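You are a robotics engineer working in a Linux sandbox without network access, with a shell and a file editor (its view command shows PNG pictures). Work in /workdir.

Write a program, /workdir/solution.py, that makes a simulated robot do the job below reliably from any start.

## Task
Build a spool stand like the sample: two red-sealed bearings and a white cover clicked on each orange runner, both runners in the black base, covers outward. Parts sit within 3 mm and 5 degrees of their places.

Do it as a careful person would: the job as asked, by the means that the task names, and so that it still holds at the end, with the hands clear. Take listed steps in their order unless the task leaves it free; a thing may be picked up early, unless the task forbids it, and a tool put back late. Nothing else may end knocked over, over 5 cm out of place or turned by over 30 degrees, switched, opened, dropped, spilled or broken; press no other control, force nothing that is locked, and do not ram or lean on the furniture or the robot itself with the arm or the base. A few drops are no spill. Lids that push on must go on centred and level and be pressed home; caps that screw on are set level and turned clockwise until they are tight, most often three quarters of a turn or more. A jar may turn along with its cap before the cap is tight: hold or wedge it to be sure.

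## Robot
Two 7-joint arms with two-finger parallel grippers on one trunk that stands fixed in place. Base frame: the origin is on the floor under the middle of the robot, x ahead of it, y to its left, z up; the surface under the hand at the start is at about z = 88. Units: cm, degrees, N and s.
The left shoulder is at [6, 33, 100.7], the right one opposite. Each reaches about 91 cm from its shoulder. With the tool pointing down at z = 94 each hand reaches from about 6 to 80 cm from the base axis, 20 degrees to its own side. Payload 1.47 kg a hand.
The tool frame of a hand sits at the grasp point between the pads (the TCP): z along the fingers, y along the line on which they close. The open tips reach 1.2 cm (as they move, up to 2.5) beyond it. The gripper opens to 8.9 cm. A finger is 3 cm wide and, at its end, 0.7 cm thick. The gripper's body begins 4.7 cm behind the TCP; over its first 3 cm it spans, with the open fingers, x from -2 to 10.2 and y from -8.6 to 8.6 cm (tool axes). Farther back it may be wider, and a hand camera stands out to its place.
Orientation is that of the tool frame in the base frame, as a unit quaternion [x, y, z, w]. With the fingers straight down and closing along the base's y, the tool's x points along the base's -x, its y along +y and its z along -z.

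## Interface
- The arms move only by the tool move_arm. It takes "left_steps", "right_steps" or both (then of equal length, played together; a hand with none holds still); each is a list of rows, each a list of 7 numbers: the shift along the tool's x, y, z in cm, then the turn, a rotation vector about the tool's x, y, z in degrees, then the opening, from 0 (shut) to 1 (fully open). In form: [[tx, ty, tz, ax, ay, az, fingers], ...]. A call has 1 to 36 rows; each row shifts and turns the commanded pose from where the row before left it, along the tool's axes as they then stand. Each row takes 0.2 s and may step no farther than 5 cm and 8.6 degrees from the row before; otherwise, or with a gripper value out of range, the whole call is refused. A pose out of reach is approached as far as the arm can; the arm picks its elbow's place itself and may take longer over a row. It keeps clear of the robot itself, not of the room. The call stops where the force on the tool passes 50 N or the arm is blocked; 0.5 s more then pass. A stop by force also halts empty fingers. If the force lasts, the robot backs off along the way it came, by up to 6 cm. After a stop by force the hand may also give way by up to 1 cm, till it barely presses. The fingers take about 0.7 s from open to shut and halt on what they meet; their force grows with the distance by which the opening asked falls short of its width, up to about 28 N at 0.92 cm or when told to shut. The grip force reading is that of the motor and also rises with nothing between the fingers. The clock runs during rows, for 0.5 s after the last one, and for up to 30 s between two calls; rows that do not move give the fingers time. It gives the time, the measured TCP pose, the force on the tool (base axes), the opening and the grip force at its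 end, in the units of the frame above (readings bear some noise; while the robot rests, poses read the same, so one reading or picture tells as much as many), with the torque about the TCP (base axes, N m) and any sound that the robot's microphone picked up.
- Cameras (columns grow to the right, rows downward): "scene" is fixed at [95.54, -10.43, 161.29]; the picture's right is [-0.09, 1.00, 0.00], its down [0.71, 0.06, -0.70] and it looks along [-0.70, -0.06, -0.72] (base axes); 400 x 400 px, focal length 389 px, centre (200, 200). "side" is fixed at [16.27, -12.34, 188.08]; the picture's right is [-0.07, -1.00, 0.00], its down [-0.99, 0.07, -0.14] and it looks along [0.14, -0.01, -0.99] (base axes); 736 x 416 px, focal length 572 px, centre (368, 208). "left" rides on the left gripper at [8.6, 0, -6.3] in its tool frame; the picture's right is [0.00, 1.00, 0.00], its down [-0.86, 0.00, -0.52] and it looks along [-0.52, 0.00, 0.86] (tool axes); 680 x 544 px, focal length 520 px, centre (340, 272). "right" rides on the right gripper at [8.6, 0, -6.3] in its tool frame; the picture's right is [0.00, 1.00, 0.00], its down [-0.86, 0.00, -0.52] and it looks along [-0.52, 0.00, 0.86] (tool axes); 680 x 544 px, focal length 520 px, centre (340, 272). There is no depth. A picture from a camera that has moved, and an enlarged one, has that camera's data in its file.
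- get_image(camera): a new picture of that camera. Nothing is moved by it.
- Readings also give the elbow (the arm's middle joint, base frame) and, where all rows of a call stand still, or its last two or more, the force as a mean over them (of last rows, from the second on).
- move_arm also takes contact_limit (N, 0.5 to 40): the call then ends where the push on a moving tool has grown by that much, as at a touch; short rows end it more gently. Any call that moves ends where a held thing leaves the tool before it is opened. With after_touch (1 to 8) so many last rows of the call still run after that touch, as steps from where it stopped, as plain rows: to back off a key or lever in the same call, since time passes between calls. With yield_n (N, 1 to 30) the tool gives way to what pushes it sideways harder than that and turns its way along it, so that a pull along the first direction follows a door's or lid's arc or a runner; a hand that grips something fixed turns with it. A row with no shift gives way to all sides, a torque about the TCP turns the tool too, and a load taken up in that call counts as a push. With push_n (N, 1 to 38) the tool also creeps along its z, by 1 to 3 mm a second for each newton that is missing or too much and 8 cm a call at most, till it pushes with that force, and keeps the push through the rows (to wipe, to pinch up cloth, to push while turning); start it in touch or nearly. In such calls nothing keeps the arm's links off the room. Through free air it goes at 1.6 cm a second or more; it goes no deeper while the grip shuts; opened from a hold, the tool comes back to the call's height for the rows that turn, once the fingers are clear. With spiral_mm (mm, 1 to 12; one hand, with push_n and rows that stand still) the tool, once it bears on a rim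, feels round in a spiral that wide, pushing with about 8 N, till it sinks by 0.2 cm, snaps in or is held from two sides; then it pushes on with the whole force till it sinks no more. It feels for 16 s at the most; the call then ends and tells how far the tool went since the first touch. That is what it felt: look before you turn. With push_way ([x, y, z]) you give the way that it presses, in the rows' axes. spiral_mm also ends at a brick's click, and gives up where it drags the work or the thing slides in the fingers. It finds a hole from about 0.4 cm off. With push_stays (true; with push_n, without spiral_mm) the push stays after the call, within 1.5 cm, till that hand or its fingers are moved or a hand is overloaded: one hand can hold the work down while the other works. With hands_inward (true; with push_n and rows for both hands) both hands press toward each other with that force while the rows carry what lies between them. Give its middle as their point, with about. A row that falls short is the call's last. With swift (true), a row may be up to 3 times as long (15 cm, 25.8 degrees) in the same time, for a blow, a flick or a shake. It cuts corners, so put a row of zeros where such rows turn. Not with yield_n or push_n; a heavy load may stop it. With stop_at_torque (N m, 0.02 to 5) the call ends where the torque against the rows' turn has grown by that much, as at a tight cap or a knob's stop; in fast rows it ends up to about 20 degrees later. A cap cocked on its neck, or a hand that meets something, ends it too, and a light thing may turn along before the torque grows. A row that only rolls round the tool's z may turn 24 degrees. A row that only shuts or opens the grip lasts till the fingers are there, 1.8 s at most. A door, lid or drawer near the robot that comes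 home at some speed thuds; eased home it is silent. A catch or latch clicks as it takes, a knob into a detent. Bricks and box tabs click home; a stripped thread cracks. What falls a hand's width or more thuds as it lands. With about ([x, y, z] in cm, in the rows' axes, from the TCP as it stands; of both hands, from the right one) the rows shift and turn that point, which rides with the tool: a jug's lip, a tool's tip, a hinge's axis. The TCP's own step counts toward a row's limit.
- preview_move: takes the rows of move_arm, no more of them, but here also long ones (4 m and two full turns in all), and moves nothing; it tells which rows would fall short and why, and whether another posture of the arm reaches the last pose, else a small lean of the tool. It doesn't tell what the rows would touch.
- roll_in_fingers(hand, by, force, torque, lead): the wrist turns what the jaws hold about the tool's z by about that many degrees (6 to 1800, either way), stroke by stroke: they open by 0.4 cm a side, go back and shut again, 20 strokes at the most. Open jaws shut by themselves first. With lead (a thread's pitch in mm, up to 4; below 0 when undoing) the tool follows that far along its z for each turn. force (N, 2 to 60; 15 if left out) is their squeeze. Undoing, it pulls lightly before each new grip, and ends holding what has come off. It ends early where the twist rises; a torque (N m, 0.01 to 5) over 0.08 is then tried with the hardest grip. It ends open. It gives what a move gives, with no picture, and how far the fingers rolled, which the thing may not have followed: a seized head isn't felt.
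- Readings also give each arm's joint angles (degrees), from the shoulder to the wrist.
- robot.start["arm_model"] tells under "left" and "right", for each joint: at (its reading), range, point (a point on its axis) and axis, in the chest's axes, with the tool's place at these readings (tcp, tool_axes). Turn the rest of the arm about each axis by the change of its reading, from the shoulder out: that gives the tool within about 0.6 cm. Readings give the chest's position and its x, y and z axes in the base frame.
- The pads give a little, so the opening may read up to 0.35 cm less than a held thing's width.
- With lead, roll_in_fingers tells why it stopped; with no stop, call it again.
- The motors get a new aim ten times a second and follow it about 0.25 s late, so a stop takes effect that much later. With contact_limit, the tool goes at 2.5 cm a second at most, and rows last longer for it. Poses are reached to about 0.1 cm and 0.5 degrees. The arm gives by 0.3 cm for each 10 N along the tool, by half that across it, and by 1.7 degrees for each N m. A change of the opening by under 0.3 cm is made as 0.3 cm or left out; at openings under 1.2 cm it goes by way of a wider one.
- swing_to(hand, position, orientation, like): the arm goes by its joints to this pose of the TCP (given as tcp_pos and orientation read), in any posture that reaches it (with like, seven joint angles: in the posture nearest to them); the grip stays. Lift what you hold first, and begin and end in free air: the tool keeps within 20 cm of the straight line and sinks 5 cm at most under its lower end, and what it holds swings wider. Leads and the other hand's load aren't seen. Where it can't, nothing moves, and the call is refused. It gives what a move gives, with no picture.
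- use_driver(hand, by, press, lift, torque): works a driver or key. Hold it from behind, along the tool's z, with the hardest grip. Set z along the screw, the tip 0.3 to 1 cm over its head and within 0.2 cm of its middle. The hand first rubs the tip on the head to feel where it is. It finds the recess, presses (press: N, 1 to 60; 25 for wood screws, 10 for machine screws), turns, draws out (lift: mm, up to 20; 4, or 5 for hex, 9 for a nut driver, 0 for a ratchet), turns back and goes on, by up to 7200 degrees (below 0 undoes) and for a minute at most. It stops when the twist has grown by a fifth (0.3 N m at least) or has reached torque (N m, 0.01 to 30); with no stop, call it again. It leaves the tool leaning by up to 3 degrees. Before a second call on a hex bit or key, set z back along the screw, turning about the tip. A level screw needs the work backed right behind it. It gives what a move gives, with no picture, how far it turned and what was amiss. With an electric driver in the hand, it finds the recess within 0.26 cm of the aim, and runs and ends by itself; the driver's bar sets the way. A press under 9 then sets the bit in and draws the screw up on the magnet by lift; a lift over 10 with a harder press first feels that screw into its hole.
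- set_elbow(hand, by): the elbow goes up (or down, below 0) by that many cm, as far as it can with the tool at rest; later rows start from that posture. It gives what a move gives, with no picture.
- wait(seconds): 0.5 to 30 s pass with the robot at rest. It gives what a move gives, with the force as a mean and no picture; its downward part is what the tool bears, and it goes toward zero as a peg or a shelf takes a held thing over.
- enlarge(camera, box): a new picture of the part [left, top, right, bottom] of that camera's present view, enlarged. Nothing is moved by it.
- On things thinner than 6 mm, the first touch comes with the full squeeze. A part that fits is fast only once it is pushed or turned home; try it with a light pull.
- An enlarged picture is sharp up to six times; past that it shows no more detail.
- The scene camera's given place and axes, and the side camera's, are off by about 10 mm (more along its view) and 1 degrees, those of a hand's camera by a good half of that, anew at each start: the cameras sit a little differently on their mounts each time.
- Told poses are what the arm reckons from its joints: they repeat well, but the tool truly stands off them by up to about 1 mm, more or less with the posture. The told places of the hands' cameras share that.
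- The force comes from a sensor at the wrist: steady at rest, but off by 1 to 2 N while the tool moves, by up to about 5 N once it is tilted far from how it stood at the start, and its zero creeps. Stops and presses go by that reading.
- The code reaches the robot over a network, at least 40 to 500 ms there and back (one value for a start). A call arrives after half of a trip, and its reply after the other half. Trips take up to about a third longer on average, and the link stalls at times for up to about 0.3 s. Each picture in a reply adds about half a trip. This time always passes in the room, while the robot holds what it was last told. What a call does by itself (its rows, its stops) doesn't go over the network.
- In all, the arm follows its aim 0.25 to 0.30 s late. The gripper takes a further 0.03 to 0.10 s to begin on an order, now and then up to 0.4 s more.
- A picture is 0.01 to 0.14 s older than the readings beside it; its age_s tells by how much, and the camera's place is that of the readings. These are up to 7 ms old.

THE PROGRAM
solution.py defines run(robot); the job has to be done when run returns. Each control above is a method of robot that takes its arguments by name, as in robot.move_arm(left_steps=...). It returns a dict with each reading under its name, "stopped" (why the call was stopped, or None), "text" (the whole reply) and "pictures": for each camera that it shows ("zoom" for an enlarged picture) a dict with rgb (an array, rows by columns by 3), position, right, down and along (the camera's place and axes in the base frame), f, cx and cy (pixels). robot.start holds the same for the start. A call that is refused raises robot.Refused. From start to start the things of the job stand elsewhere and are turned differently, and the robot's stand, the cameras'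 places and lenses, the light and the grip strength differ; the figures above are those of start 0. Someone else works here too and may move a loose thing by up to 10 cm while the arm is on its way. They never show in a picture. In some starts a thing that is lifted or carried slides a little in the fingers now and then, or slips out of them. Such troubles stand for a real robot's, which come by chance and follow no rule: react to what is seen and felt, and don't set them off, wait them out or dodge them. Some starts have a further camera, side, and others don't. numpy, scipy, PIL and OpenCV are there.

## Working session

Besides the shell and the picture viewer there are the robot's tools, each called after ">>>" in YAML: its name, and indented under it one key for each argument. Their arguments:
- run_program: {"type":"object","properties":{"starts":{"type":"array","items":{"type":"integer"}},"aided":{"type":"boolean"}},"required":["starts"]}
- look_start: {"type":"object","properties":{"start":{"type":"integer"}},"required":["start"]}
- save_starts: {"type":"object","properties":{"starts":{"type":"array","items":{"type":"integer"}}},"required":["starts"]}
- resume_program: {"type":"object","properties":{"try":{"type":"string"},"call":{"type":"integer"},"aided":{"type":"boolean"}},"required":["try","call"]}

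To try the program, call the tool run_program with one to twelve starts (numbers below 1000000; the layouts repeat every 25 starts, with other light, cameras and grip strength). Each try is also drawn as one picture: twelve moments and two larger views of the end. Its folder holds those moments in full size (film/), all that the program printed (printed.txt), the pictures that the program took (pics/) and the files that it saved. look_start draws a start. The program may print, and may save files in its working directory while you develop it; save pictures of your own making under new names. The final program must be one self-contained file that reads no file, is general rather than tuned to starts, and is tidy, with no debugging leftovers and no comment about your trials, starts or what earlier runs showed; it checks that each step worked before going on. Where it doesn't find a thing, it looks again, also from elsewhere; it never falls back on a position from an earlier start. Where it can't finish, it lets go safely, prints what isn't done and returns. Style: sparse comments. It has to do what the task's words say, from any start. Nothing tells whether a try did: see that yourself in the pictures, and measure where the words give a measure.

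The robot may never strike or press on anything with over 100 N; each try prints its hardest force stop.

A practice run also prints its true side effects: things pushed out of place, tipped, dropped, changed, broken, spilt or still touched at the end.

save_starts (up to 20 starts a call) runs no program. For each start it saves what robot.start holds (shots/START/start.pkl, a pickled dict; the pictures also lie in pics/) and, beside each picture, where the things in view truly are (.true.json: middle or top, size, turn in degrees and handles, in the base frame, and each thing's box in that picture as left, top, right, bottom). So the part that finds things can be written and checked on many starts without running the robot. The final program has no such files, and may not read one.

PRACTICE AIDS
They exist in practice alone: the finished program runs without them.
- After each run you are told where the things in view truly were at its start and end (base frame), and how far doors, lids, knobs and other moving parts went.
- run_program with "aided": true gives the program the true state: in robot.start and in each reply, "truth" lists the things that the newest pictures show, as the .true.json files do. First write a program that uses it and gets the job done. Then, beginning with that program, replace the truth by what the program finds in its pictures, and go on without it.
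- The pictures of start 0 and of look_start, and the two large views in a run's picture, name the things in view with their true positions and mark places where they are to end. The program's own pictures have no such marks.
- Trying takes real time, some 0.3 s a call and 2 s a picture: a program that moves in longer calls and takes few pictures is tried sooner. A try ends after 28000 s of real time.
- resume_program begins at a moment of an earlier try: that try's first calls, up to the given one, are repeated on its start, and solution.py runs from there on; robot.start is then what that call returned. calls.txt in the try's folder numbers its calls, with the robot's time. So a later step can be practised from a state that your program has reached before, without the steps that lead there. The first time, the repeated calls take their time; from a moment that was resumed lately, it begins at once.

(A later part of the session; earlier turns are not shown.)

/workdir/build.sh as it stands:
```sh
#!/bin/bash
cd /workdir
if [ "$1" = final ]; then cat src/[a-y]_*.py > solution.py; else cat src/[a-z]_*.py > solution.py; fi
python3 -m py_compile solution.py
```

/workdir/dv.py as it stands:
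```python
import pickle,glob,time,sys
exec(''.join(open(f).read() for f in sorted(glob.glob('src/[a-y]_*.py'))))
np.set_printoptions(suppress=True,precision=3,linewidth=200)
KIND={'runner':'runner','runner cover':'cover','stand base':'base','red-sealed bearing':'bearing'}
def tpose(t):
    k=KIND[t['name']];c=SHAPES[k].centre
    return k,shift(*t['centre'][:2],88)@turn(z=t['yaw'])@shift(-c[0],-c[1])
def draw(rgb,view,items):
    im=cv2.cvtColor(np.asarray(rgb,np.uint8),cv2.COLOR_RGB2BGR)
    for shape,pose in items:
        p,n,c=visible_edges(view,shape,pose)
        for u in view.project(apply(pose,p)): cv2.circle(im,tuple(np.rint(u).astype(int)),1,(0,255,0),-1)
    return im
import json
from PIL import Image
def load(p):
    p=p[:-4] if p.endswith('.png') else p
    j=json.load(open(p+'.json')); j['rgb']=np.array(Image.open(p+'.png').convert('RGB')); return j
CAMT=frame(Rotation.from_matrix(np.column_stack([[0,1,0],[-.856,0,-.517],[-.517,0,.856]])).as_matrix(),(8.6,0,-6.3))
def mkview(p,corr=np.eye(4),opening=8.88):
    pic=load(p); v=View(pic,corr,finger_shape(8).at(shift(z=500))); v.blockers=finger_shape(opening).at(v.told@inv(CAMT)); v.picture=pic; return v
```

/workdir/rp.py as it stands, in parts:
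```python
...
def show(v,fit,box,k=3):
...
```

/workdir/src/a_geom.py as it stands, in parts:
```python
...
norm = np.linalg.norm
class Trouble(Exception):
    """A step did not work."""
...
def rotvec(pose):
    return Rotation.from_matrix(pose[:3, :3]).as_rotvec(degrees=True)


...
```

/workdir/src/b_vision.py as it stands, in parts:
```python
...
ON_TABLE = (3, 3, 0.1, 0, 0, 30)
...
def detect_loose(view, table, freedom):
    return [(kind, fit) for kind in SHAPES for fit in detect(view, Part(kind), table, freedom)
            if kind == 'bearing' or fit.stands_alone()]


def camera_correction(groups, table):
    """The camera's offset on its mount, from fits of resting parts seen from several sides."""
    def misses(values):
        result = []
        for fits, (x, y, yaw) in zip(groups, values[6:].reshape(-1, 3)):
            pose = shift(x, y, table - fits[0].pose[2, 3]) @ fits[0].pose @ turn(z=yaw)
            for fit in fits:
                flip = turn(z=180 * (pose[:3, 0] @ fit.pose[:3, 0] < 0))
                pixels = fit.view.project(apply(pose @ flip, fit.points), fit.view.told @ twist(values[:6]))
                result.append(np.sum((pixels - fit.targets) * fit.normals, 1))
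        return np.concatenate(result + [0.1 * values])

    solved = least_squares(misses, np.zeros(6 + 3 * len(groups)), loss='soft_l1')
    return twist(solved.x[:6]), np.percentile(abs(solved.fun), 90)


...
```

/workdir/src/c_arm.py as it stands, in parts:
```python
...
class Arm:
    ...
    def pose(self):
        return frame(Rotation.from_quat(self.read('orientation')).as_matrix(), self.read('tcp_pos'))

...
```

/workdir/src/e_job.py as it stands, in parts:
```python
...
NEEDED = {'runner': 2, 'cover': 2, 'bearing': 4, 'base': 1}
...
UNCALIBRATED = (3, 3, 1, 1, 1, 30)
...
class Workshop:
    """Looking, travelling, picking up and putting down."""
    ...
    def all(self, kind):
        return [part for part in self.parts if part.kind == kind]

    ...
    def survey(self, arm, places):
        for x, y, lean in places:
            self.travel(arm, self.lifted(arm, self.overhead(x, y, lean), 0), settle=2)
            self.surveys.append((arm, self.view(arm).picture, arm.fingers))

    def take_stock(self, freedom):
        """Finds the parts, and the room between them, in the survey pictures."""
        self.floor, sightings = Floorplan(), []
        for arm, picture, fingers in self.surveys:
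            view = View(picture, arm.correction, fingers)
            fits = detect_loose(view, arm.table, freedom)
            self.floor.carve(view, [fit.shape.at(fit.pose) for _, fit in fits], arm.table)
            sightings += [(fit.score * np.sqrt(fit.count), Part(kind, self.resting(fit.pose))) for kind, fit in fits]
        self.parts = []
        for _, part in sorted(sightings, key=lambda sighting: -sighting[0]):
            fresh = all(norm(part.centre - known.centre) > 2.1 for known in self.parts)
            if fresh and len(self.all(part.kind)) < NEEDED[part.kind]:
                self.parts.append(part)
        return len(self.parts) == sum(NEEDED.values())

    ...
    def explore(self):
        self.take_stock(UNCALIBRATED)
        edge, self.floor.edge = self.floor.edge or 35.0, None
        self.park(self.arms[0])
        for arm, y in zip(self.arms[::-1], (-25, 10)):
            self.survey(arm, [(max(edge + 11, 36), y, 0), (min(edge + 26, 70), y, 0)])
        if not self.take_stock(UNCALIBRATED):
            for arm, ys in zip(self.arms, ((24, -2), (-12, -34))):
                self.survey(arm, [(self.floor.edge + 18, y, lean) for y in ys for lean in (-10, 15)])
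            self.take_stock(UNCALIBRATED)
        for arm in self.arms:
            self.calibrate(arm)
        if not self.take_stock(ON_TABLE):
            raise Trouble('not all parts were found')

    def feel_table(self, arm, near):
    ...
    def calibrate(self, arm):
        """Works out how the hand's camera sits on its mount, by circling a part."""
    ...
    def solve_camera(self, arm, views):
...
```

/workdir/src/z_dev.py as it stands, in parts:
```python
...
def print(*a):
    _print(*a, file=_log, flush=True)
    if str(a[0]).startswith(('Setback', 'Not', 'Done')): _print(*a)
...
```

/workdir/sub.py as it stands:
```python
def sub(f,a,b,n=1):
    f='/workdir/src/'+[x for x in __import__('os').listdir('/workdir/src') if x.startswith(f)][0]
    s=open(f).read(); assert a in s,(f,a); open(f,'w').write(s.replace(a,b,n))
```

>>> run_program:
  starts: [1001,1002,1003,1004,1005,1006,1007,1008,1009,1010]
  aided: true

```text
start 1001: the program ran to its end; ended at 890 s after 413 calls; force stops 0; side effects: none; picture: runs/016_start1001/film.png
truly, at the start (base frame, cm): stand base middle [67.1, -10.5, 88.7], turned -150.0 degrees; runner middle [53.5, 0.9, 89.1], turned 64.0 degrees; red-sealed bearing middle [54.5, -9.3, 88.3], turned -112.0 degrees; red-sealed bearing middle [82.0, -1.3, 88.3], turned -41.0 degrees; runner middle [63.0, 7.6, 89.1], turned -88.0 degrees; red-sealed bearing middle [49.1, -15.2, 88.3], turned 158.0 degrees; red-sealed bearing middle [69.3, 8.0, 88.3], turned 156.0 degrees; runner cover middle [54.1, -27.1, 88.5], turned -105.0 degrees; runner cover middle [67.8, -28.0, 88.5], turned 33.0 degrees
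truly, at the end (base frame, cm): stand base middle [67.3, -10.6, 88.7], turned -151.0 degrees; runner middle [66.3, -8.8, 90.8], turned -150.0 degrees; red-sealed bearing middle [69.9, -6.6, 92.4], turned 30.0 degrees; red-sealed bearing middle [72.1, -10.4, 92.4], turned -151.0 degrees; runner middle [68.3, -12.4, 90.8], turned 30.0 degrees; red-sealed bearing middle [62.6, -10.8, 92.4], turned 30.0 degrees; red-sealed bearing middle [64.7, -14.5, 92.4], turned 30.0 degrees; runner cover middle [68.9, -13.3, 91.3], turned 30.0 degrees; runner cover middle [65.8, -7.9, 91.3], turned -150.0 degrees; sample stand middle [60.9, -42.9, 90.8], turned -119.0 degrees
truly, parts that move: spares case lid turns from 0 (shut) to 96 (open) degrees: -0 at the start, -0 to -0 on the way, -0 at the end; printer door turns from 0 (shut) to 100 (open) degrees: 57.1 at the start, 57.1 to 57.1 on the way, 57.1 at the end; spares case latch slides from 0 (shut) to 26 (open) mm: 0 at the start, 0 to 0 on the way, 0 at the end; lamp key slides from 0 (shut) to 2 (open) mm: -0 at the start, -0 to -0 on the way, -0 at the end
Setback: a bearing slipped out of the right hand.
Setback: a cover slipped out of the right hand.
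Setback: a runner slipped out of the left hand.
Setback: a runner slipped out of the left hand.
Setback: the right hand missed a runner.
Setback: the left hand missed a runner.
Setback: the right hand fell short.
JUDGE [[0.03, 0.03], [0.11, 0.04], [0.1, 0.09, 0.07, 0.07]]
calls 412 cpu 81

start 1002: the program ran to its end; ended at 152 s after 68 calls; force stops 0; side effects: none; picture: runs/016_start1002/film.png
truly, at the start (base frame, cm): stand base middle [53.0, -19.1, 88.7], turned -1.0 degrees; runner middle [33.6, 19.6, 89.1], turned -127.0 degrees; red-sealed bearing middle [33.7, -18.5, 88.3], turned 28.0 degrees; red-sealed bearing middle [49.3, 2.9, 88.3], turned 44.0 degrees; runner middle [45.4, 13.3, 89.1], turned -108.0 degrees; red-sealed bearing middle [39.6, -18.3, 88.3], turned 5.0 degrees; red-sealed bearing middle [39.1, 2.9, 88.3], turned 96.0 degrees; runner cover middle [42.4, -3.9, 88.5], turned -7.0 degrees; runner cover middle [57.8, -6.5, 88.5], turned -3.0 degrees; sample stand middle [39.6, -39.4, 90.8], turned -146.0 degrees; spares case latch middle [60.6, 22.0, 96.5], slid to 0.0 (shut 0.0, open 2.6); spares case lid middle [66.6, 17.7, 97.7], turned to -0.0 degrees (shut 0.0, open 96.0); spares case middle [66.4, 17.9, 92.4], turned -125.0 degrees
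truly, at the end (base frame, cm): stand base middle [53.0, -19.1, 88.7], turned -1.0 degrees; runner middle [33.6, 19.6, 89.1], turned -127.0 degrees; red-sealed bearing middle [33.7, -18.5, 88.3], turned 28.0 degrees; red-sealed bearing middle [49.3, 2.9, 88.3], turned 44.0 degrees; runner middle [45.4, 13.3, 89.1], turned -108.0 degrees; red-sealed bearing middle [39.6, -18.3, 88.3], turned 5.0 degrees; red-sealed bearing middle [39.1, 2.9, 88.3], turned 96.0 degrees; runner cover middle [42.4, -3.9, 88.5], turned -7.0 degrees; runner cover middle [57.8, -6.5, 88.5], turned -3.0 degrees; sample stand middle [39.6, -39.4, 90.8], turned -146.0 degrees; blue plug middle [34.7, 49.9, 88.5], turned -90.0 degrees; spares case lid middle [66.6, 17.7, 97.7], turned to -0.0 degrees (shut 0.0, open 96.0)
truly, parts that move: spares case latch slides from 0 (shut) to 26 (open) mm: 0 at the start, 0 to 0 on the way, 0 at the end; spares case lid turns from 0 (shut) to 96 (open) degrees: -0 at the start, -0 to -0 on the way, -0 at the end; lower lamp neck turns from -60 (shut) to 60 (open) degrees: 0 at the start, 0 to 0 on the way, 0 at the end; printer door turns from 0 (shut) to 100 (open) degrees: 57.1 at the start, 57.1 to 57.1 on the way, 57.1 at the end
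Not finished, as the right camera could not be calibrated: 4 bearing(s) not mounted, 2 cover(s) not mounted, 2 runner(s) not mounted.
JUDGE [[41.52, 31.34], [16.37, 10.99], [15.77, 20.21, 10.21, 22.43]]
calls 67 cpu 22

start 1003: the program ran to its end; ended at 726 s after 392 calls; force stops 0; side effects: none; picture: runs/016_start1003/film.png
truly, at the start (base frame, cm): stand base middle [70.1, -9.1, 88.7], turned -17.0 degrees; runner middle [55.2, -0.7, 89.1], turned 179.0 degrees; red-sealed bearing middle [49.2, -12.0, 88.3], turned 30.0 degrees; red-sealed bearing middle [76.6, -20.0, 88.3], turned 12.0 degrees; runner middle [65.6, 10.1, 89.1], turned -109.0 degrees; red-sealed bearing middle [53.2, 13.2, 88.3], turned -118.0 degrees; red-sealed bearing middle [56.0, -27.4, 88.3], turned 63.0 degrees; runner cover middle [72.4, -25.5, 88.5], turned -2.0 degrees; runner cover middle [62.7, -22.7, 88.5], turned -90.0 degrees
truly, at the end (base frame, cm): stand base middle [65.1, -10.9, 88.7], turned -14.0 degrees; runner middle [64.6, -12.9, 90.8], turned -14.0 degrees; red-sealed bearing middle [60.5, -12.0, 92.4], turned -14.0 degrees; red-sealed bearing middle [61.6, -7.8, 92.4], turned -14.0 degrees; runner middle [65.6, -8.9, 90.8], turned 166.0 degrees; red-sealed bearing middle [69.7, -9.8, 92.4], turned 166.0 degrees; red-sealed bearing middle [68.7, -14.0, 92.4], turned -14.0 degrees; runner cover middle [65.9, -7.9, 91.3], turned 166.0 degrees; runner cover middle [64.4, -13.9, 91.3], turned -14.0 degrees; blue plug middle [54.7, 49.9, 88.5], turned -90.0 degrees
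truly, parts that move: spares case latch slides from 0 (shut) to 26 (open) mm: 0 at the start, 0 to 0 on the way, 0 at the end; spares case lid turns from 0 (shut) to 96 (open) degrees: -0 at the start, -0 to -0 on the way, -0 at the end; printer door turns from 0 (shut) to 100 (open) degrees: 57.1 at the start, 57.1 to 57.1 on the way, 57.1 at the end; bit case lid turns from 0 (shut) to 110 (open) degrees: -0 at the start, -0 to -0 on the way, -0 at the end; black screwdriver trigger slides from 0 (shut) to 5 (open) mm: -0 at the start, -0 to -0 on the way, -0 at the end
Setback: a bearing slipped out of the right hand.
Setback: a bearing has moved.
Setback: a cover slipped out of the right hand.
Setback: a runner slipped out of the left hand.
Setback: a base slipped out of the right hand.
Setback: a base slipped out of the right hand.
Setback: the left hand fell short.
Setback: a runner slipped out of the left hand.
JUDGE [[0.03, 0.03], [0.06, 0.06], [0.06, 0.09, 0.06, 0.06]]
calls 391 cpu 73

start 1004: the program ran to its end; ended at 692 s after 333 calls; force stops 0; side effects: none; picture: runs/016_start1004/film.png
truly, at the start (base frame, cm): stand base middle [60.4, -9.8, 88.7], turned -90.0 degrees; runner middle [36.1, 5.4, 89.1], turned -111.0 degrees; red-sealed bearing middle [49.0, -24.6, 88.3], turned 96.0 degrees; red-sealed bearing middle [47.3, -29.0, 88.3], turned 169.0 degrees; runner middle [47.9, 10.6, 89.1], turned -86.0 degrees; red-sealed bearing middle [47.8, -8.9, 88.3], turned 117.0 degrees; red-sealed bearing middle [53.0, 0.1, 88.3], turned -50.0 degrees; runner cover middle [34.5, -21.7, 88.5], turned -84.0 degrees; runner cover middle [36.8, -8.2, 88.5], turned -99.0 degrees; spares case latch middle [60.6, 22.0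, 96.5], slid to 0.0 (shut 0.0, open 2.6); sample stand middle [43.4, -41.3, 90.8], turned -103.0 degrees; spares case lid middle [66.6, 17.7, 97.7], turned to -0.0 degrees (shut 0.0, open 96.0); spares case middle [66.4, 17.9, 92.4], turned -125.0 degrees; printer door middle [79.3, 2.9, 105.3], turned to 57.1 degrees (shut 0.0, open 100.0); printed pulley middle [69.5, -26.2, 88.5], turned -90.0 degrees
truly, at the end (base frame, cm): stand base middle [60.6, -9.7, 88.7], turned -90.0 degrees; runner middle [58.5, -9.8, 90.8], turned -90.0 degrees; red-sealed bearing middle [62.8, -14.0, 92.4], turned -90.0 degrees; red-sealed bearing middle [62.8, -5.6, 92.4], turned -90.0 degrees; runner middle [62.7, -9.8, 90.8], turned 90.0 degrees; red-sealed bearing middle [58.4, -5.6, 92.4], turned 90.0 degrees; red-sealed bearing middle [58.4, -14.0, 92.4], turned 90.0 degrees; runner cover middle [63.7, -9.8, 91.3], turned 90.0 degrees; runner cover middle [57.5, -9.8, 91.3], turned -90.0 degrees; sample stand middle [43.4, -41.3, 90.8], turned -103.0 degrees; blue plug middle [34.7, 49.9, 88.5], turned -90.0 degrees; spares case latch middle [60.6, 22.0, 96.5], slid to 0.0 (shut 0.0, open 2.6); spares case lid middle [66.6, 17.7, 97.7], turned to -0.0 degrees (shut 0.0, open 96.0)
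truly, parts that move: spares case latch slides from 0 (shut) to 26 (open) mm: 0 at the start, 0 to 0 on the way, 0 at the end; spares case lid turns from 0 (shut) to 96 (open) degrees: -0 at the start, -0 to -0 on the way, -0 at the end; printer door turns from 0 (shut) to 100 (open) degrees: 57.1 at the start, 57.1 to 57.1 on the way, 57.1 at the end; black screwdriver trigger slides from 0 (shut) to 5 (open) mm: -0 at the start, -0 to -0 on the way, -0 at the end; bit case lid turns from 0 (shut) to 110 (open) degrees: -0 at the start, -0 to -0 on the way, -0 at the end
Setback: a bearing slipped out of the right hand.
Setback: a runner slipped out of the right hand.
Setback: the right hand met something on its way.
Setback: a cover has moved.
JUDGE [[0.12, 0.12], [0.11, 0.11], [0.11, 0.13, 0.13, 0.11]]
calls 332 cpu 67

start 1005: the program ran to its end; ended at 582 s after 332 calls; force stops 0; side effects: none; picture: runs/016_start1005/film.png
truly, at the start (base frame, cm): stand base middle [80.0, -11.2, 88.7], turned 56.0 degrees; runner middle [56.0, -0.3, 89.1], turned -96.0 degrees; red-sealed bearing middle [54.6, 8.9, 88.3], turned -9.0 degrees; red-sealed bearing middle [70.2, -15.7, 88.3], turned 168.0 degrees; runner middle [62.8, 13.8, 89.1], turned -107.0 degrees; red-sealed bearing middle [65.3, -1.3, 88.3], turned -129.0 degrees; red-sealed bearing middle [56.6, -12.9, 88.3], turned 72.0 degrees; runner cover middle [53.2, -32.3, 88.5], turned -68.0 degrees; runner cover middle [72.4, -24.4, 88.5], turned 157.0 degrees
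truly, at the end (base frame, cm): stand base middle [65.0, -18.1, 88.7], turned 54.0 degrees; runner middle [66.7, -19.3, 90.8], turned 54.0 degrees; red-sealed bearing middle [69.2, -16.0, 92.4], turned -126.0 degrees; red-sealed bearing middle [60.8, -20.3, 92.4], turned -126.0 degrees; runner middle [63.3, -16.9, 90.8], turned -126.0 degrees; red-sealed bearing middle [64.4, -22.8, 92.4], turned 54.0 degrees; red-sealed bearing middle [65.7, -13.5, 92.4], turned 54.0 degrees; runner cover middle [67.6, -20.0, 91.3], turned 54.0 degrees; runner cover middle [62.5, -16.3, 91.3], turned -126.0 degrees; blue plug middle [54.7, 49.9, 88.5], turned -90.0 degrees; sample stand middle [66.9, -41.6, 90.8], turned -123.0 degrees
truly, parts that move: spares case latch slides from 0 (shut) to 26 (open) mm: 0 at the start, 0 to 0 on the way, 0 at the end; spares case lid turns from 0 (shut) to 96 (open) degrees: -0 at the start, -0 to -0 on the way, -0 at the end; printer door turns from 0 (shut) to 100 (open) degrees: 57.1 at the start, 57.1 to 57.1 on the way, 57.1 at the end; lamp key slides from 0 (shut) to 2 (open) mm: -0 at the start, -0 to -0 on the way, -0 at the end; black screwdriver trigger slides from 0 (shut) to 5 (open) mm: -0 at the start, -0 to -0 on the way, -0 at the end
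Setback: a bearing slipped out of the right hand.
Setback: the right hand met something on its way.
Setback: a cover slipped out of the right hand.
Setback: a runner slipped out of the left hand.
Setback: a cover has moved.
Setback: a base slipped out of the right hand.
JUDGE [[0.05, 0.05], [0.13, 0.05], [0.07, 0.08, 0.15, 0.1]]
calls 331 cpu 59

start 1006: the program ran to its end; ended at 594 s after 288 calls; force stops 0; side effects: none; picture: runs/016_start1006/film.png
truly, at the start (base frame, cm): stand base middle [48.8, -8.1, 88.7], turned 157.0 degrees; runner middle [33.9, 13.6, 89.1], turned 83.0 degrees; red-sealed bearing middle [48.8, 23.1, 88.3], turned -154.0 degrees; red-sealed bearing middle [33.0, -18.1, 88.3], turned 36.0 degrees; runner middle [45.0, 10.5, 89.1], turned -106.0 degrees; red-sealed bearing middle [38.7, -29.1, 88.3], turned -3.0 degrees; red-sealed bearing middle [33.8, 1.8, 88.3], turned 3.0 degrees; runner cover middle [33.5, -8.9, 88.5], turned 43.0 degrees; runner cover middle [48.2, -23.4, 88.5], turned 27.0 degrees; spares case latch middle [60.6, 22.0, 96.5], slid to 0.0 (shut 0.0, open 2.6); spares case lid middle [66.6, 17.7, 97.7], turned to -0.0 degrees (shut 0.0, open 96.0); sample stand middle [45.0, -39.6, 90.8], turned -110.0 degrees; spares case middle [66.4, 17.9, 92.4], turned -125.0 degrees; blue plug middle [34.7, 49.9, 88.5], turned -90.0 degrees; printed pulley middle [69.5, -26.2, 88.5], turned -90.0 degrees; printed pulley middle [71.0, -22.0, 88.5], turned -90.0 degrees
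truly, at the end (base frame, cm): stand base middle [49.0, -7.9, 88.7], turned 157.0 degrees; runner middle [49.8, -6.0, 90.8], turned 157.0 degrees; red-sealed bearing middle [46.0, -4.3, 92.4], turned 157.0 degrees; red-sealed bearing middle [44.2, -8.3, 92.4], turned -23.0 degrees; runner middle [48.1, -9.8, 90.8], turned -23.0 degrees; red-sealed bearing middle [51.9, -11.6, 92.4], turned -23.0 degrees; red-sealed bearing middle [53.7, -7.6, 92.4], turned 157.0 degrees; runner cover middle [50.2, -5.1, 91.3], turned 157.0 degrees; runner cover middle [47.7, -10.8, 91.3], turned -23.0 degrees; sample stand middle [45.0, -39.6, 90.8], turned -110.0 degrees; blue plug middle [34.7, 49.9, 88.5], turned -90.0 degrees; spares case latch middle [60.6, 22.0, 96.5], slid to 0.0 (shut 0.0, open 2.6); spares case lid middle [66.6, 17.7, 97.7], turned to -0.0 degrees (shut 0.0, open 96.0)
truly, parts that move: spares case latch slides from 0 (shut) to 26 (open) mm: 0 at the start, 0 to 0 on the way, 0 at the end; spares case lid turns from 0 (shut) to 96 (open) degrees: -0 at the start, -0 to -0 on the way, -0 at the end; printer door turns from 0 (shut) to 100 (open) degrees: 57.1 at the start, 57.1 to 57.1 on the way, 57.1 at the end
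Setback: a bearing slipped out of the right hand.
Setback: a cover slipped out of the left hand.
Setback: a bearing slipped out of the left hand.
JUDGE [[0.03, 0.1], [0.07, 0.11], [0.07, 0.12, 0.17, 0.06]]
calls 287 cpu 53

start 1007: the program ran to its end; ended at 688 s after 389 calls; force stops 0; side effects: none; picture: runs/016_start1007/film.png
truly, at the start (base frame, cm): stand base middle [77.2, -11.7, 88.7], turned -98.0 degrees; runner middle [53.8, -8.7, 89.1], turned -108.0 degrees; red-sealed bearing middle [63.8, -20.6, 88.3], turned -38.0 degrees; red-sealed bearing middle [67.3, -15.8, 88.3], turned -44.0 degrees; runner middle [64.0, -6.3, 89.1], turned -103.0 degrees; red-sealed bearing middle [56.3, 15.6, 88.3], turned 51.0 degrees; red-sealed bearing middle [65.6, 12.7, 88.3], turned -105.0 degrees; runner cover middle [54.8, -22.3, 88.5], turned 177.0 degrees; runner cover middle [64.2, -33.0, 88.5], turned -176.0 degrees; spares case latch middle [80.6, 17.0, 96.5], slid to 0.0 (shut 0.0, open 2.6)
truly, at the end (base frame, cm): stand base middle [65.1, -17.8, 88.7], turned -97.0 degrees; runner middle [67.2, -18.0, 90.8], turned 83.0 degrees; red-sealed bearing middle [67.8, -13.9, 92.4], turned -97.0 degrees; red-sealed bearing middle [66.7, -22.2, 92.4], turned 83.0 degrees; runner middle [63.1, -17.5, 90.8], turned -97.0 degrees; red-sealed bearing middle [63.5, -13.3, 92.4], turned 83.0 degrees; red-sealed bearing middle [62.4, -21.7, 92.4], turned -97.0 degrees; runner cover middle [68.2, -18.2, 91.3], turned 83.0 degrees; runner cover middle [62.0, -17.4, 91.3], turned -97.0 degrees
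truly, parts that move: spares case latch slides from 0 (shut) to 26 (open) mm: 0 at the start, 0 to 0 on the way, 0 at the end; printer door turns from 0 (shut) to 100 (open) degrees: 57.1 at the start, 57.1 to 57.1 on the way, 57.1 at the end; spares case lid turns from 0 (shut) to 96 (open) degrees: -0 at the start, -0 to -0 on the way, -0 at the end; black screwdriver trigger slides from 0 (shut) to 5 (open) mm: -0 at the start, -0 to -0 on the way, -0 at the end; lamp key slides from 0 (shut) to 2 (open) mm: -0 at the start, -0 to -0 on the way, -0 at the end
Setback: a bearing slipped out of the right hand.
Setback: a cover slipped out of the right hand.
Setback: a cover slipped out of the right hand.
Setback: a runner slipped out of the right hand.
Setback: a base slipped out of the right hand.
Setback: a runner slipped out of the left hand.
JUDGE [[0.09, 0.07], [0.05, 0.05], [0.08, 0.07, 0.08, 0.08]]
calls 388 cpu 77

start 1008: the program ran to its end; ended at 829 s after 453 calls; force stops 0; side effects: none; picture: runs/016_start1008/film.png
truly, at the start (base frame, cm): stand base middle [68.3, -8.3, 88.7], turned -6.0 degrees; runner middle [55.9, 10.2, 89.1], turned -100.0 degrees; red-sealed bearing middle [55.6, -4.1, 88.3], turned 67.0 degrees; red-sealed bearing middle [65.5, -22.5, 88.3], turned -140.0 degrees; runner middle [69.4, 10.7, 89.1], turned -100.0 degrees; red-sealed bearing middle [68.5, -34.3, 88.3], turned -32.0 degrees; red-sealed bearing middle [55.0, -9.6, 88.3], turned 102.0 degrees; runner cover middle [56.6, -21.3, 88.5], turned -87.0 degrees; runner cover middle [76.1, -22.8, 88.5], turned -100.0 degrees; sample stand middle [58.5, -39.9, 90.8], turned -116.0 degrees
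truly, at the end (base frame, cm): stand base middle [63.1, -11.9, 88.7], turned -5.0 degrees; runner middle [63.0, -13.9, 90.8], turned -5.0 degrees; red-sealed bearing middle [59.1, -9.4, 92.4], turned 175.0 degrees; red-sealed bearing middle [67.1, -14.4, 92.4], turned -5.0 degrees; runner middle [63.3, -9.8, 90.8], turned 175.0 degrees; red-sealed bearing middle [67.5, -10.1, 92.4], turned -5.0 degrees; red-sealed bearing middle [58.8, -13.7, 92.4], turned -5.0 degrees; runner cover middle [62.9, -15.0, 91.3], turned -5.0 degrees; runner cover middle [63.4, -8.8, 91.3], turned 175.0 degrees; sample stand middle [58.5, -39.9, 90.8], turned -116.0 degrees; blue plug middle [54.7, 49.9, 88.5], turned -90.0 degrees
truly, parts that move: spares case lid turns from 0 (shut) to 96 (open) degrees: -0 at the start, -0 to -0 on the way, -0 at the end; printer door turns from 0 (shut) to 100 (open) degrees: 57.1 at the start, 57.1 to 57.1 on the way, 57.1 at the end; spares case latch slides from 0 (shut) to 26 (open) mm: 0 at the start, 0 to 0 on the way, 0 at the end
Setback: a bearing slipped out of the left hand.
Setback: a bearing slipped out of the left hand.
Setback: a bearing slipped out of the left hand.
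Setback: a cover slipped out of the right hand.
Setback: a cover has moved.
Setback: a runner slipped out of the left hand.
Setback: a base slipped out of the right hand.
Setback: a runner slipped out of the left hand.
JUDGE [[0.09, 0.07], [0.08, 0.05], [0.05, 0.05, 0.06, 0.1]]
calls 452 cpu 79

start 1009: the program ran to its end; ended at 129 s after 51 calls; force stops 0; side effects: none; picture: runs/016_start1009/film.png
truly, at the start (base frame, cm): stand base middle [51.2, -6.5, 88.7], turned 57.0 degrees; runner middle [35.4, 15.9, 89.1], turned 73.0 degrees; red-sealed bearing middle [37.4, -10.1, 88.3], turned 62.0 degrees; red-sealed bearing middle [38.7, -3.6, 88.3], turned -101.0 degrees; runner middle [47.6, 13.6, 89.1], turned -75.0 degrees; red-sealed bearing middle [38.0, 1.2, 88.3], turned 158.0 degrees; red-sealed bearing middle [57.0, -19.0, 88.3], turned 125.0 degrees; runner cover middle [34.2, -24.8, 88.5], turned -73.0 degrees; runner cover middle [45.4, -25.1, 88.5], turned 116.0 degrees; sample stand middle [47.0, -41.9, 90.8], turned -125.0 degrees; spares case latch middle [60.6, 22.0, 96.5], slid to 0.0 (shut 0.0, open 2.6); spares case lid middle [66.6, 17.7, 97.7], turned to -0.0 degrees (shut 0.0, open 96.0); spares case middle [66.4, 17.9, 92.4], turned -125.0 degrees; printed pulley middle [69.5, -26.2, 88.5], turned -90.0 degrees; printer door middle [79.3, 2.9, 105.3], turned to 57.1 degrees (shut 0.0, open 100.0); printed pulley middle [71.0, -22.0, 88.5], turned -90.0 degrees
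truly, at the end (base frame, cm): stand base middle [51.2, -6.5, 88.7], turned 57.0 degrees; runner middle [35.4, 15.9, 89.1], turned 73.0 degrees; red-sealed bearing middle [37.4, -10.1, 88.3], turned 62.0 degrees; red-sealed bearing middle [38.7, -3.6, 88.3], turned -101.0 degrees; runner middle [47.6, 13.6, 89.1], turned -75.0 degrees; red-sealed bearing middle [38.0, 1.2, 88.3], turned 158.0 degrees; red-sealed bearing middle [57.0, -19.0, 88.3], turned 125.0 degrees; runner cover middle [34.2, -24.8, 88.5], turned -73.0 degrees; runner cover middle [45.4, -25.1, 88.5], turned 116.0 degrees; sample stand middle [47.0, -41.9, 90.8], turned -125.0 degrees; spares case latch middle [60.6, 22.0, 96.5], slid to 0.0 (shut 0.0, open 2.6); spares case lid middle [66.6, 17.7, 97.7], turned to -0.0 degrees (shut 0.0, open 96.0)
truly, parts that move: spares case latch slides from 0 (shut) to 26 (open) mm: 0 at the start, 0 to 0 on the way, 0 at the end; spares case lid turns from 0 (shut) to 96 (open) degrees: -0 at the start, -0 to -0 on the way, -0 at the end; printer door turns from 0 (shut) to 100 (open) degrees: 57.1 at the start, 57.1 to 57.1 on the way, 57.1 at the end; upper lamp neck turns from -25 (shut) to 25 (open) degrees: 0 at the start, 0 to 0 on the way, 0 at the end; left belt tension knob turns from 0 (shut) to 180 (open) degrees: 180 at the start, 180 to 180 on the way, 180 at the end
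Not finished, as the left camera could not be calibrated: 4 bearing(s) not mounted, 2 cover(s) not mounted, 2 runner(s) not mounted.
JUDGE [[25.57, 19.15], [24.8, 19.1], [10.62, 10.75, 14.19, 10.84]]
calls 50 cpu 16

start 1010: the program ran to its end; ended at 764 s after 384 calls; force stops 0; side effects: none; picture: runs/016_start1010/film.png
truly, at the start (base frame, cm): stand base middle [68.0, -7.0, 88.7], turned -90.0 degrees; runner middle [79.9, -4.3, 89.1], turned 87.0 degrees; red-sealed bearing middle [70.1, -20.4, 88.3], turned 159.0 degrees; red-sealed bearing middle [64.1, 17.9, 88.3], turned -20.0 degrees; runner middle [57.8, 1.8, 89.1], turned -90.0 degrees; red-sealed bearing middle [57.0, -8.4, 88.3], turned -169.0 degrees; red-sealed bearing middle [52.5, -15.1, 88.3], turned -139.0 degrees; runner cover middle [53.6, -26.5, 88.5], turned -84.0 degrees; runner cover middle [62.3, -22.4, 88.5], turned 66.0 degrees; sample stand middle [68.2, -38.5, 90.8], turned -138.0 degrees
truly, at the end (base frame, cm): stand base middle [65.1, -21.6, 88.7], turned -115.0 degrees; runner middle [67.0, -22.5, 90.8], turned 65.0 degrees; red-sealed bearing middle [65.3, -26.4, 92.4], turned 65.0 degrees; red-sealed bearing middle [68.9, -18.8, 92.4], turned -115.0 degrees; runner middle [63.2, -20.8, 90.8], turned -115.0 degrees; red-sealed bearing middle [61.3, -24.5, 92.4], turned -115.0 degrees; red-sealed bearing middle [64.9, -16.9, 92.4], turned -115.0 degrees; runner cover middle [62.2, -20.3, 91.3], turned -115.0 degrees; runner cover middle [67.9, -23.0, 91.3], turned 65.0 degrees; blue plug middle [54.7, 49.9, 88.5], turned -90.0 degrees
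truly, parts that move: spares case latch slides from 0 (shut) to 26 (open) mm: 0 at the start, 0 to 0 on the way, 0 at the end; spares case lid turns from 0 (shut) to 96 (open) degrees: -0 at the start, -0 to -0 on the way, -0 at the end; printer door turns from 0 (shut) to 100 (open) degrees: 57.1 at the start, 57.1 to 57.1 on the way, 57.1 at the end; black screwdriver trigger slides from 0 (shut) to 5 (open) mm: -0 at the start, -0 to -0 on the way, -0 at the end
Setback: a runner slipped out of the right hand.
Setback: the left hand missed a bearing.
Setback: a bearing has moved.
Setback: a bearing slipped out of the left hand.
Setback: a cover slipped out of the right hand.
Setback: the right hand fell short.
Setback: a base slipped out of the right hand.
Setback: a runner slipped out of the left hand.
JUDGE [[0.06, 0.08], [0.1, 0.1], [0.09, 0.14, 0.09, 0.07]]
calls 382 cpu 78
```

```bash
cd /workdir; for s in 1002 1009; do grep -v "^      #" runs/016_start$s/log.txt | cut -c1-420; ls runs/016_start$s/pics | grep png | tr '\n' ' '; echo; grep "TOUCH" runs/016_start$s/log.txt | cut -c1-150; done
```

```text
> take_stock 
  edge 29.0 base(54.61,-18.68,88.00 y178.6 t0.0) runner(32.56,19.87,88.00 y-127.0 t0.0) cover(43.60,-5.24,88.00 y-7.3 t0.0) runner(44.06,13.14,88.00 y-108.6 t0.0) cover(57.37,-8.91,88.00 y-3.0 t0.0) bearing(35.10,-18.01,88.00 y-0.0 t0.0) bearing(38.96,2.31,88.00 y0.0 t0.0) bearing(40.99,-17.84,88.00 y-0.0 t0.0) bearing(50.80,3.31,88.00 y-0.0 t0.0)
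> take_stock 
  edge 27.0 base(54.61,-18.68,88.00 y178.6 t0.0) runner(44.43,14.17,88.00 y-108.3 t0.0) runner(32.56,19.87,88.00 y-127.0 t0.0) cover(43.60,-5.24,88.00 y-7.3 t0.0) cover(41.33,-6.35,88.00 y-7.9 t0.0) bearing(35.10,-18.01,88.00 y-0.0 t0.0) bearing(38.96,2.31,88.00 y0.0 t0.0) bearing(40.99,-17.84,88.00 y-0.0 t0.0) bearing(49.61,3.33,88.00 y0.0 t0.0)
> calibrate L
  cam [ 0.15  0.4  -0.06] [ 0.1   0.59 -0.19] table 88.054
> calibrate R
Not finished, as the right camera could not be calibrated: 4 bearing(s) not mounted, 2 cover(s) not mounted, 2 runner(s) not mounted.
000_left.png 000_right.png 000_scene.png 000_side.png 006_right.png 009_right.png 013_left.png 015_left.png 027_left.png 029_left.png 032_left.png 034_left.png 037_left.png 051_right.png 053_right.png 056_right.png 058_right.png 061_right.png 064_right.png 066_right.png 069_right.png 071_right.png 074_right.png 077_right.png 079_right.png 081_right.png 084_right.png 086_right.png 089_scene.png 
      #16 40.7 move_ l (36.06,7.96,90.54 y-39.8 t179.9) F[-0.1, 0.1, 0.4] w1.48 j7=-7 e30,130 3 TOUCH 
      #33 78.2 move_ r (39.04,-25.02,90.53 y13.7 t179.9) F[-0.1, 0.0, 0.2] w1.44 j7=-3 e-33,130 3 TOUCH 
> take_stock 
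  edge 30.0 base(50.08,-6.89,88.00 y57.7 t0.0) runner(45.11,12.92,88.00 y-74.3 t0.0) runner(35.31,15.25,88.00 y73.6 t0.0) cover(47.24,-24.12,88.00 y116.2 t0.0) cover(32.62,-25.30,88.00 y-72.3 t0.0) bearing(36.30,-10.75,88.00 y0.0 t0.0) bearing(36.83,0.71,88.00 y0.0 t0.0) bearing(37.56,-4.13,88.00 y0.0 t0.0) bearing(57.55,-18.69,88.00 y-0.0 t0.0)
> take_stock 
  edge 27.0 base(50.08,-6.89,88.00 y57.7 t0.0) cover(46.55,-24.47,88.00 y116.0 t0.0) runner(45.11,12.92,88.00 y-74.3 t0.0) runner(37.23,15.86,88.00 y73.5 t0.0) cover(32.62,-25.30,88.00 y-72.3 t0.0) bearing(36.30,-10.75,88.00 y0.0 t0.0) bearing(36.83,0.71,88.00 y0.0 t0.0) bearing(37.56,-4.13,88.00 y0.0 t0.0) bearing(56.57,-19.14,88.00 y-0.0 t0.0)
> calibrate L
Not finished, as the left camera could not be calibrated: 4 bearing(s) not mounted, 2 cover(s) not mounted, 2 runner(s) not mounted.
000_left.png 000_right.png 000_scene.png 000_side.png 005_right.png 007_right.png 011_left.png 014_left.png 025_left.png 027_left.png 030_left.png 035_left.png 037_left.png 040_left.png 042_left.png 045_left.png 047_left.png 050_left.png 054_left.png 056_left.png 059_left.png 062_left.png 064_left.png 067_scene.png 
      #14 41.5 move_ l (42.02,5.09,90.55 y-37.9 t179.8) F[0.1, 0.0, 0.3] w1.48 j7=1 e30,130 3 TOUCH 
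```

```bash
cd /workdir; cat > t11.py <<'EOF'
from dv import *
def views_of(run, side, ns):
    return [mkview(f'runs/{run}/pics/{n:03d}_{side}') for n in ns]
def solve(views, table=88.03):
    corr=np.eye(4)
    for freedom in (UNCALIBRATED, (1, 1, 0.2, 0.2, 0.2, 10)):
        groups=[]
        for i,view in enumerate(views):
            view.pose=view.told@corr
            for k,fit in detect_loose(view,table,freedom):
                fit.tag=(i,k)
                group = next((g for g in groups if norm((g[0].pose - fit.pose)[:2, 3]) < 2.1), None)
                groups.append([fit]) if group is None else group.append(fit)
        for g in groups: print('   ',g[0].tag[1],[(f.tag[0],*np.round(f.pose[:2,3],1).tolist(),round(float(f.score),2)) for f in g])
        groups=[g for g in groups if len(g)>1]
        if max(map(len,groups),default=0)<4: print('few'); return
        corr,miss=camera_correction(groups,table); print(corr[:3,3],rotvec(corr),miss)
if __name__=='__main__':
  for run,side,sets in (('016_start1002','right',[(51,53,56,58,61),(64,66,69,71,74)]),('016_start1009','left',[(25,27,30,35,37),(40,42,45,47,50)])):
    for ns in sets:
        print(run,ns); solve(views_of(run,side,ns))
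EOF
python3 t11.py
```

```text
016_start1002 (51, 53, 56, 58, 61)
    runner [(0, 43.7, 15.0, 1.0)]
    cover [(0, 41.6, -4.6, 0.96), (1, 40.8, -5.8, 0.95)]
    bearing [(0, 48.9, 4.1, 1.0), (1, 48.1, 2.9, 1.0)]
    bearing [(0, 38.6, 4.2, 1.0), (1, 37.8, 3.0, 1.0)]
    bearing [(1, 38.2, -18.4, 1.0), (2, 38.9, -19.5, 1.0)]
    bearing [(1, 32.2, -18.6, 1.0), (2, 32.9, -19.8, 1.0)]
    cover [(2, 41.6, -6.8, 0.93), (3, 42.9, -6.9, 0.88)]
    bearing [(2, 38.5, 1.8, 1.0)]
    bearing [(3, 34.3, -19.8, 1.0)]
    bearing [(3, 40.2, -19.6, 1.0)]
    cover [(4, 43.5, -5.6, 0.93)]
    cover [(4, 59.1, -8.4, 1.0)]
    bearing [(4, 40.5, 3.0, 1.0)]
    bearing [(4, 50.7, 2.9, 1.0)]
few
016_start1002 (64, 66, 69, 71, 74)
    runner [(0, 43.7, 15.0, 0.98)]
    cover [(0, 41.6, -4.6, 0.95), (1, 40.8, -5.7, 0.97)]
    bearing [(0, 48.9, 4.2, 1.0), (1, 48.1, 2.9, 1.0)]
    bearing [(0, 38.6, 4.2, 1.0), (1, 37.7, 3.0, 1.0)]
    bearing [(1, 38.2, -18.4, 1.0), (2, 38.8, -19.5, 1.0)]
    bearing [(1, 32.3, -18.6, 1.0), (2, 32.8, -19.8, 1.0)]
    cover [(2, 41.5, -6.9, 0.98), (3, 42.9, -6.8, 0.92)]
    bearing [(2, 38.4, 1.8, 1.0)]
    bearing [(3, 34.3, -19.8, 1.0)]
    bearing [(3, 40.2, -19.6, 1.0)]
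    cover [(4, 43.5, -5.6, 0.91)]
    cover [(4, 59.1, -8.4, 1.0)]
    bearing [(4, 50.7, 2.9, 1.0)]
few
016_start1009 (25, 27, 30, 35, 37)
    runner [(0, 35.6, 14.8, 0.97), (1, 36.9, 14.4, 0.92), (4, 36.2, 16.7, 0.9)]
    runner [(0, 45.5, 12.6, 0.94), (4, 46.0, 14.4, 0.98)]
    runner [(2, 37.7, 15.2, 0.86), (3, 37.4, 16.4, 0.83)]
    bearing [(4, 37.7, 2.1, 1.0)]
    bearing [(4, 38.4, -2.8, 1.0)]
    bearing [(4, 37.1, -9.7, 1.0)]
    base [(4, 51.1, -5.7, 0.99)]
few
016_start1009 (40, 42, 45, 47, 50)
    runner [(0, 45.5, 12.5, 0.95), (1, 46.7, 12.1, 0.91), (4, 45.9, 14.4, 0.89)]
    runner [(1, 36.9, 14.4, 0.97), (2, 37.7, 15.3, 0.98), (3, 37.4, 16.4, 0.99)]
    runner [(2, 47.5, 13.0, 1.0), (3, 47.2, 14.1, 0.9)]
    bearing [(3, 38.8, 1.8, 1.0), (4, 37.5, 2.1, 1.0)]
    bearing [(4, 38.1, -3.0, 1.0)]
    base [(4, 50.8, -5.5, 0.99)]
few
```

```bash
cd /workdir; cat > e4.py <<'EOF'
from sub import sub
sub('e', """    def take_stock(self, freedom):
        \"\"\"Finds the parts, and the room between them, in the survey pictures.\"\"\"
""", """    def take_stock(self, calibrated=False):
        \"\"\"Finds the parts, and the room between them, in the survey pictures.\"\"\"
""")
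sub('e', "fits = detect_loose(view, arm.table, freedom)\n            self.floor", "fits = detect_loose(view, arm.table, ON_TABLE if calibrated else UNCALIBRATED)\n            self.floor")
sub('e', """            fresh = all(norm(part.centre - known.centre) > 2.1 for known in self.parts)
            if fresh and len(self.all(part.kind)) < NEEDED[part.kind]:
""", """            fresh = all(norm(part.centre - known.centre) > (2.1 if 'bearing' in (part.kind, known.kind) else 3.5)
                        for known in self.parts)
            if fresh and (not calibrated or len(self.all(part.kind)) < NEEDED[part.kind]):
""")
sub('e', """        self.take_stock(UNCALIBRATED)
        edge,""", """        self.take_stock()
        edge,""")
sub('e', """        if not self.take_stock(UNCALIBRATED):
            for arm, ys in zip(self.arms, ((24, -2), (-12, -34))):
                self.survey(arm, [(self.floor.edge + 18, y, lean) for y in ys for lean in (-10, 15)])
            self.take_stock(UNCALIBRATED)
        for arm in self.arms:
            self.calibrate(arm)
        if not self.take_stock(ON_TABLE):
            raise Trouble('not all parts were found')
""", """        self.take_stock()
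        for arm in self.arms:
            self.calibrate(arm)
        for ahead, lean in ((8, 0), (22, 15), (15, -10)):
            if self.take_stock(calibrated=True):
                return
            for arm, ys in zip(self.arms, ((24, 0), (-12, -34))):
                self.survey(arm, [(max(self.floor.edge + ahead, 36), y, lean) for y in ys])
        if not self.take_stock(calibrated=True):
            raise Trouble('not all parts were found')
""")
sub('e', """        for freedom in (UNCALIBRATED, (1, 1, 0.2, 0.2, 0.2, 10)):
            groups = []
            for view in views:
                view.pose = view.told @ arm.correction
                for _, fit in detect_loose(view, arm.table, freedom):
                    group = next((g for g in groups if norm((g[0].pose - fit.pose)[:2, 3]) < 2.1), None)
                    groups.append([fit]) if group is None else group.append(fit)
            groups = [group for group in groups if len(group) > 1]
            if max(map(len, groups), default=0) < 4:
                return False
            arm.correction, miss = camera_correction(groups, arm.table)
        return miss < 1.8
""", """        correction = np.eye(4)
        for freedom, scatter, unused in ((UNCALIBRATED, 4.0, 'bearing'), ((1, 1, 0.2, 0.2, 0.2, 10), 1.5, None)):
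            fits = []
            for view in views:
                view.pose = view.told @ correction
                fits += [fit for kind, fit in detect_loose(view, arm.table, freedom) if kind != unused]
            groups = [group for group in grouped(fits, scatter) if len(group) > 1]
            if max(map(len, groups), default=0) < 3:
                return False
            correction, miss = camera_correction(groups, arm.table)
        arm.correction = correction
        return miss < 1.8 and max(map(len, groups)) >= 4
""")
sub('b', """def camera_correction(groups, table):""", """def grouped(fits, scatter):
    \"\"\"Sorts fits from one view after another by the thing that they show.\"\"\"
    groups = []
    for fit in fits:
        gaps = [norm((group[-1].pose - fit.pose)[:2, 3]) if group[-1].shape is fit.shape else np.inf for group in groups]
        if min(gaps, default=np.inf) < scatter:
            groups[np.argmin(gaps)].append(fit)
        else:
            groups.append([fit])
    return groups


def camera_correction(groups, table):""")
EOF
python3 e4.py && ./build.sh; cat > t11.py <<'EOF'
from dv import *
import types,re
for run in sorted(glob.glob('runs/01[56]_*')):
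    for side in ('left','right'):
        ps=sorted(glob.glob(f'{run}/pics/*_{side}.png'))[3:8]
        if len(ps)<5: continue
        arm=types.SimpleNamespace(table=88.03,correction=None)
        ok=Workshop.solve_camera(None,arm,[mkview(p) for p in ps])
        print(run[5:],side[0],ok,None if arm.correction is None else (arm.correction[:3,3].round(2),rotvec(arm.correction).round(2)),flush=True)
EOF
timeout 570 python3 t11.py; grep -h "cam \[" runs/015_start0/log.txt runs/015_start12/log.txt
```

```text
015_start0 l True (array([0.48, 0.41, 0.01]), array([-0.2 , -0.52,  0.48]))
015_start0 r True (array([0.07, 0.11, 0.26]), array([-0.01,  0.22, -0.17]))
015_start12 l True (array([-0.22, -0.09, -0.65]), array([ 0.37, -0.26,  0.41]))
015_start12 r True (array([-0.21,  0.26, -1.86]), array([ 0.14, -0.67,  0.3 ]))
015_start13 l True (array([ 0.32, -0.17,  0.15]), array([-0.21,  0.68, -0.22]))
015_start13 r True (array([ 0.09, -0.43, -0.54]), array([-0.47, -0.56,  0.04]))
015_start14 l True (array([-0.15,  0.24, -0.64]), array([ 0.47, -0.24, -0.03]))
015_start14 r True (array([-0.47,  0.32, -1.23]), array([0.18, 0.25, 0.14]))
015_start15 l True (array([ 0.38, -0.21,  0.46]), array([-0.19, -0.26, -0.3 ]))
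015_start15 r True (array([0.64, 0.08, 0.05]), array([-0.26, -0.35,  0.09]))
015_start17 l True (array([ 0.3 ,  0.69, -0.4 ]), array([ 0.33, -0.17,  0.37]))
015_start17 r True (array([-0.05,  0.1 ,  0.28]), array([ 0.13, -0.34, -0.09]))
015_start18 l True (array([-0.11,  0.17, -0.25]), array([-0.61,  0.32, -0.39]))
015_start18 r True (array([0.15, 0.19, 0.8 ]), array([ 0.09, -0.35, -0.07]))
015_start19 l True (array([ 0.06,  0.23, -0.05]), array([ 0.53,  0.3 , -0.24]))
015_start19 r True (array([-0.53, -0.72, -0.04]), array([-0.3 ,  0.72, -0.01]))
015_start20 l True (array([-0.18, -0.01, -0.88]), array([ 0.55, -0.31, -0.02]))
015_start20 r True (array([-0.07, -0.06, -0.34]), array([0.23, 0.04, 0.09]))
015_start22 l True (array([-0.16,  0.74,  0.51]), array([ 0.22,  0.24, -0.15]))
015_start22 r True (array([0.04, 0.03, 0.6 ]), array([-0.06,  0.29,  0.25]))
015_start23 l True (array([-0.14,  0.11,  0.02]), array([-0.15,  0.29, -0.46]))
015_start23 r True (array([-0.1 ,  0.71, -0.23]), array([-0.06,  0.13,  0.1 ]))
015_start24 l True (array([-0.43, -0.26, -0.24]), array([ 0.02, -0.04,  0.21]))
015_start24 r True (array([0.18, 0.48, 0.29]), array([0.2 , 0.13, 0.14]))
016_start1001 l True (array([ 0.22,  0.38, -0.11]), array([-0.83,  0.03, -0.2 ]))
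016_start1001 r True (array([ 0.66, -0.13, -0.54]), array([-0.01, -0.03,  0.39]))
016_start1002 l True (array([ 0.15,  0.38, -0.04]), array([ 0.11,  0.59, -0.19]))
016_start1002 r True (array([-0.37, -0.66, -0.99]), array([ 0.42, -0.24, -0.42]))
016_start1003 l True (array([-0.26, -0.23,  0.79]), array([ 0.27,  0.18, -0.42]))
016_start1003 r True (array([-0.05, -0.18, -0.96]), array([-0.6 , -0.43, -0.35]))
016_start1004 l True (array([ 0.54,  0.05, -0.18]), array([ 0.15,  0.4 , -0.21]))
016_start1004 r True (array([-0.41,  0.24, -0.79]), array([-0.28,  0.21, -0.45]))
016_start1005 l True (array([-0.26, -0.22,  0.13]), array([-0.62,  0.46, -0.45]))
016_start1005 r True (array([-0.4 ,  0.54,  0.44]), array([ 0.39, -0.1 ,  0.17]))
016_start1006 l True (array([-0.47,  0.2 ,  0.11]), array([ 0.12, -0.28, -0.3 ]))
016_start1006 r True (array([ 0.72,  0.4 , -0.47]), array([-0.14, -0.49,  0.62]))
016_start1007 l True (array([-0.36, -0.12,  1.36]), array([0.31, 0.23, 0.21]))
016_start1007 r True (array([-0.4 ,  0.04,  0.63]), array([-0.74, -0.54,  0.22]))
016_start1008 l True (array([-0.41, -0.18, -0.53]), array([-0.63,  0.22,  0.17]))
016_start1008 r True (array([ 0.09,  0.44, -0.24]), array([0.07, 0.47, 0.42]))
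016_start1009 l True (array([0.14, 0.42, 1.21]), array([-0.57,  0.22,  0.53]))
016_start1010 l True (array([-0.08, -0.19,  0.2 ]), array([ 0.04, -0.86,  0.17]))
016_start1010 r True (array([ 0.21, -0.27, -1.14]), array([-0.16,  0.87, -0.2 ]))
  cam [ 0.48  0.42 -0.01] [-0.2  -0.52  0.48] table 88.057
  cam [0.07 0.12 0.26] [ 0.01  0.22 -0.18] table 88.034
  cam [-0.22 -0.07 -0.69] [ 0.37 -0.26  0.41] table 88.077
  cam [-0.21  0.29 -1.9 ] [ 0.15 -0.65  0.29] table 88.081
```

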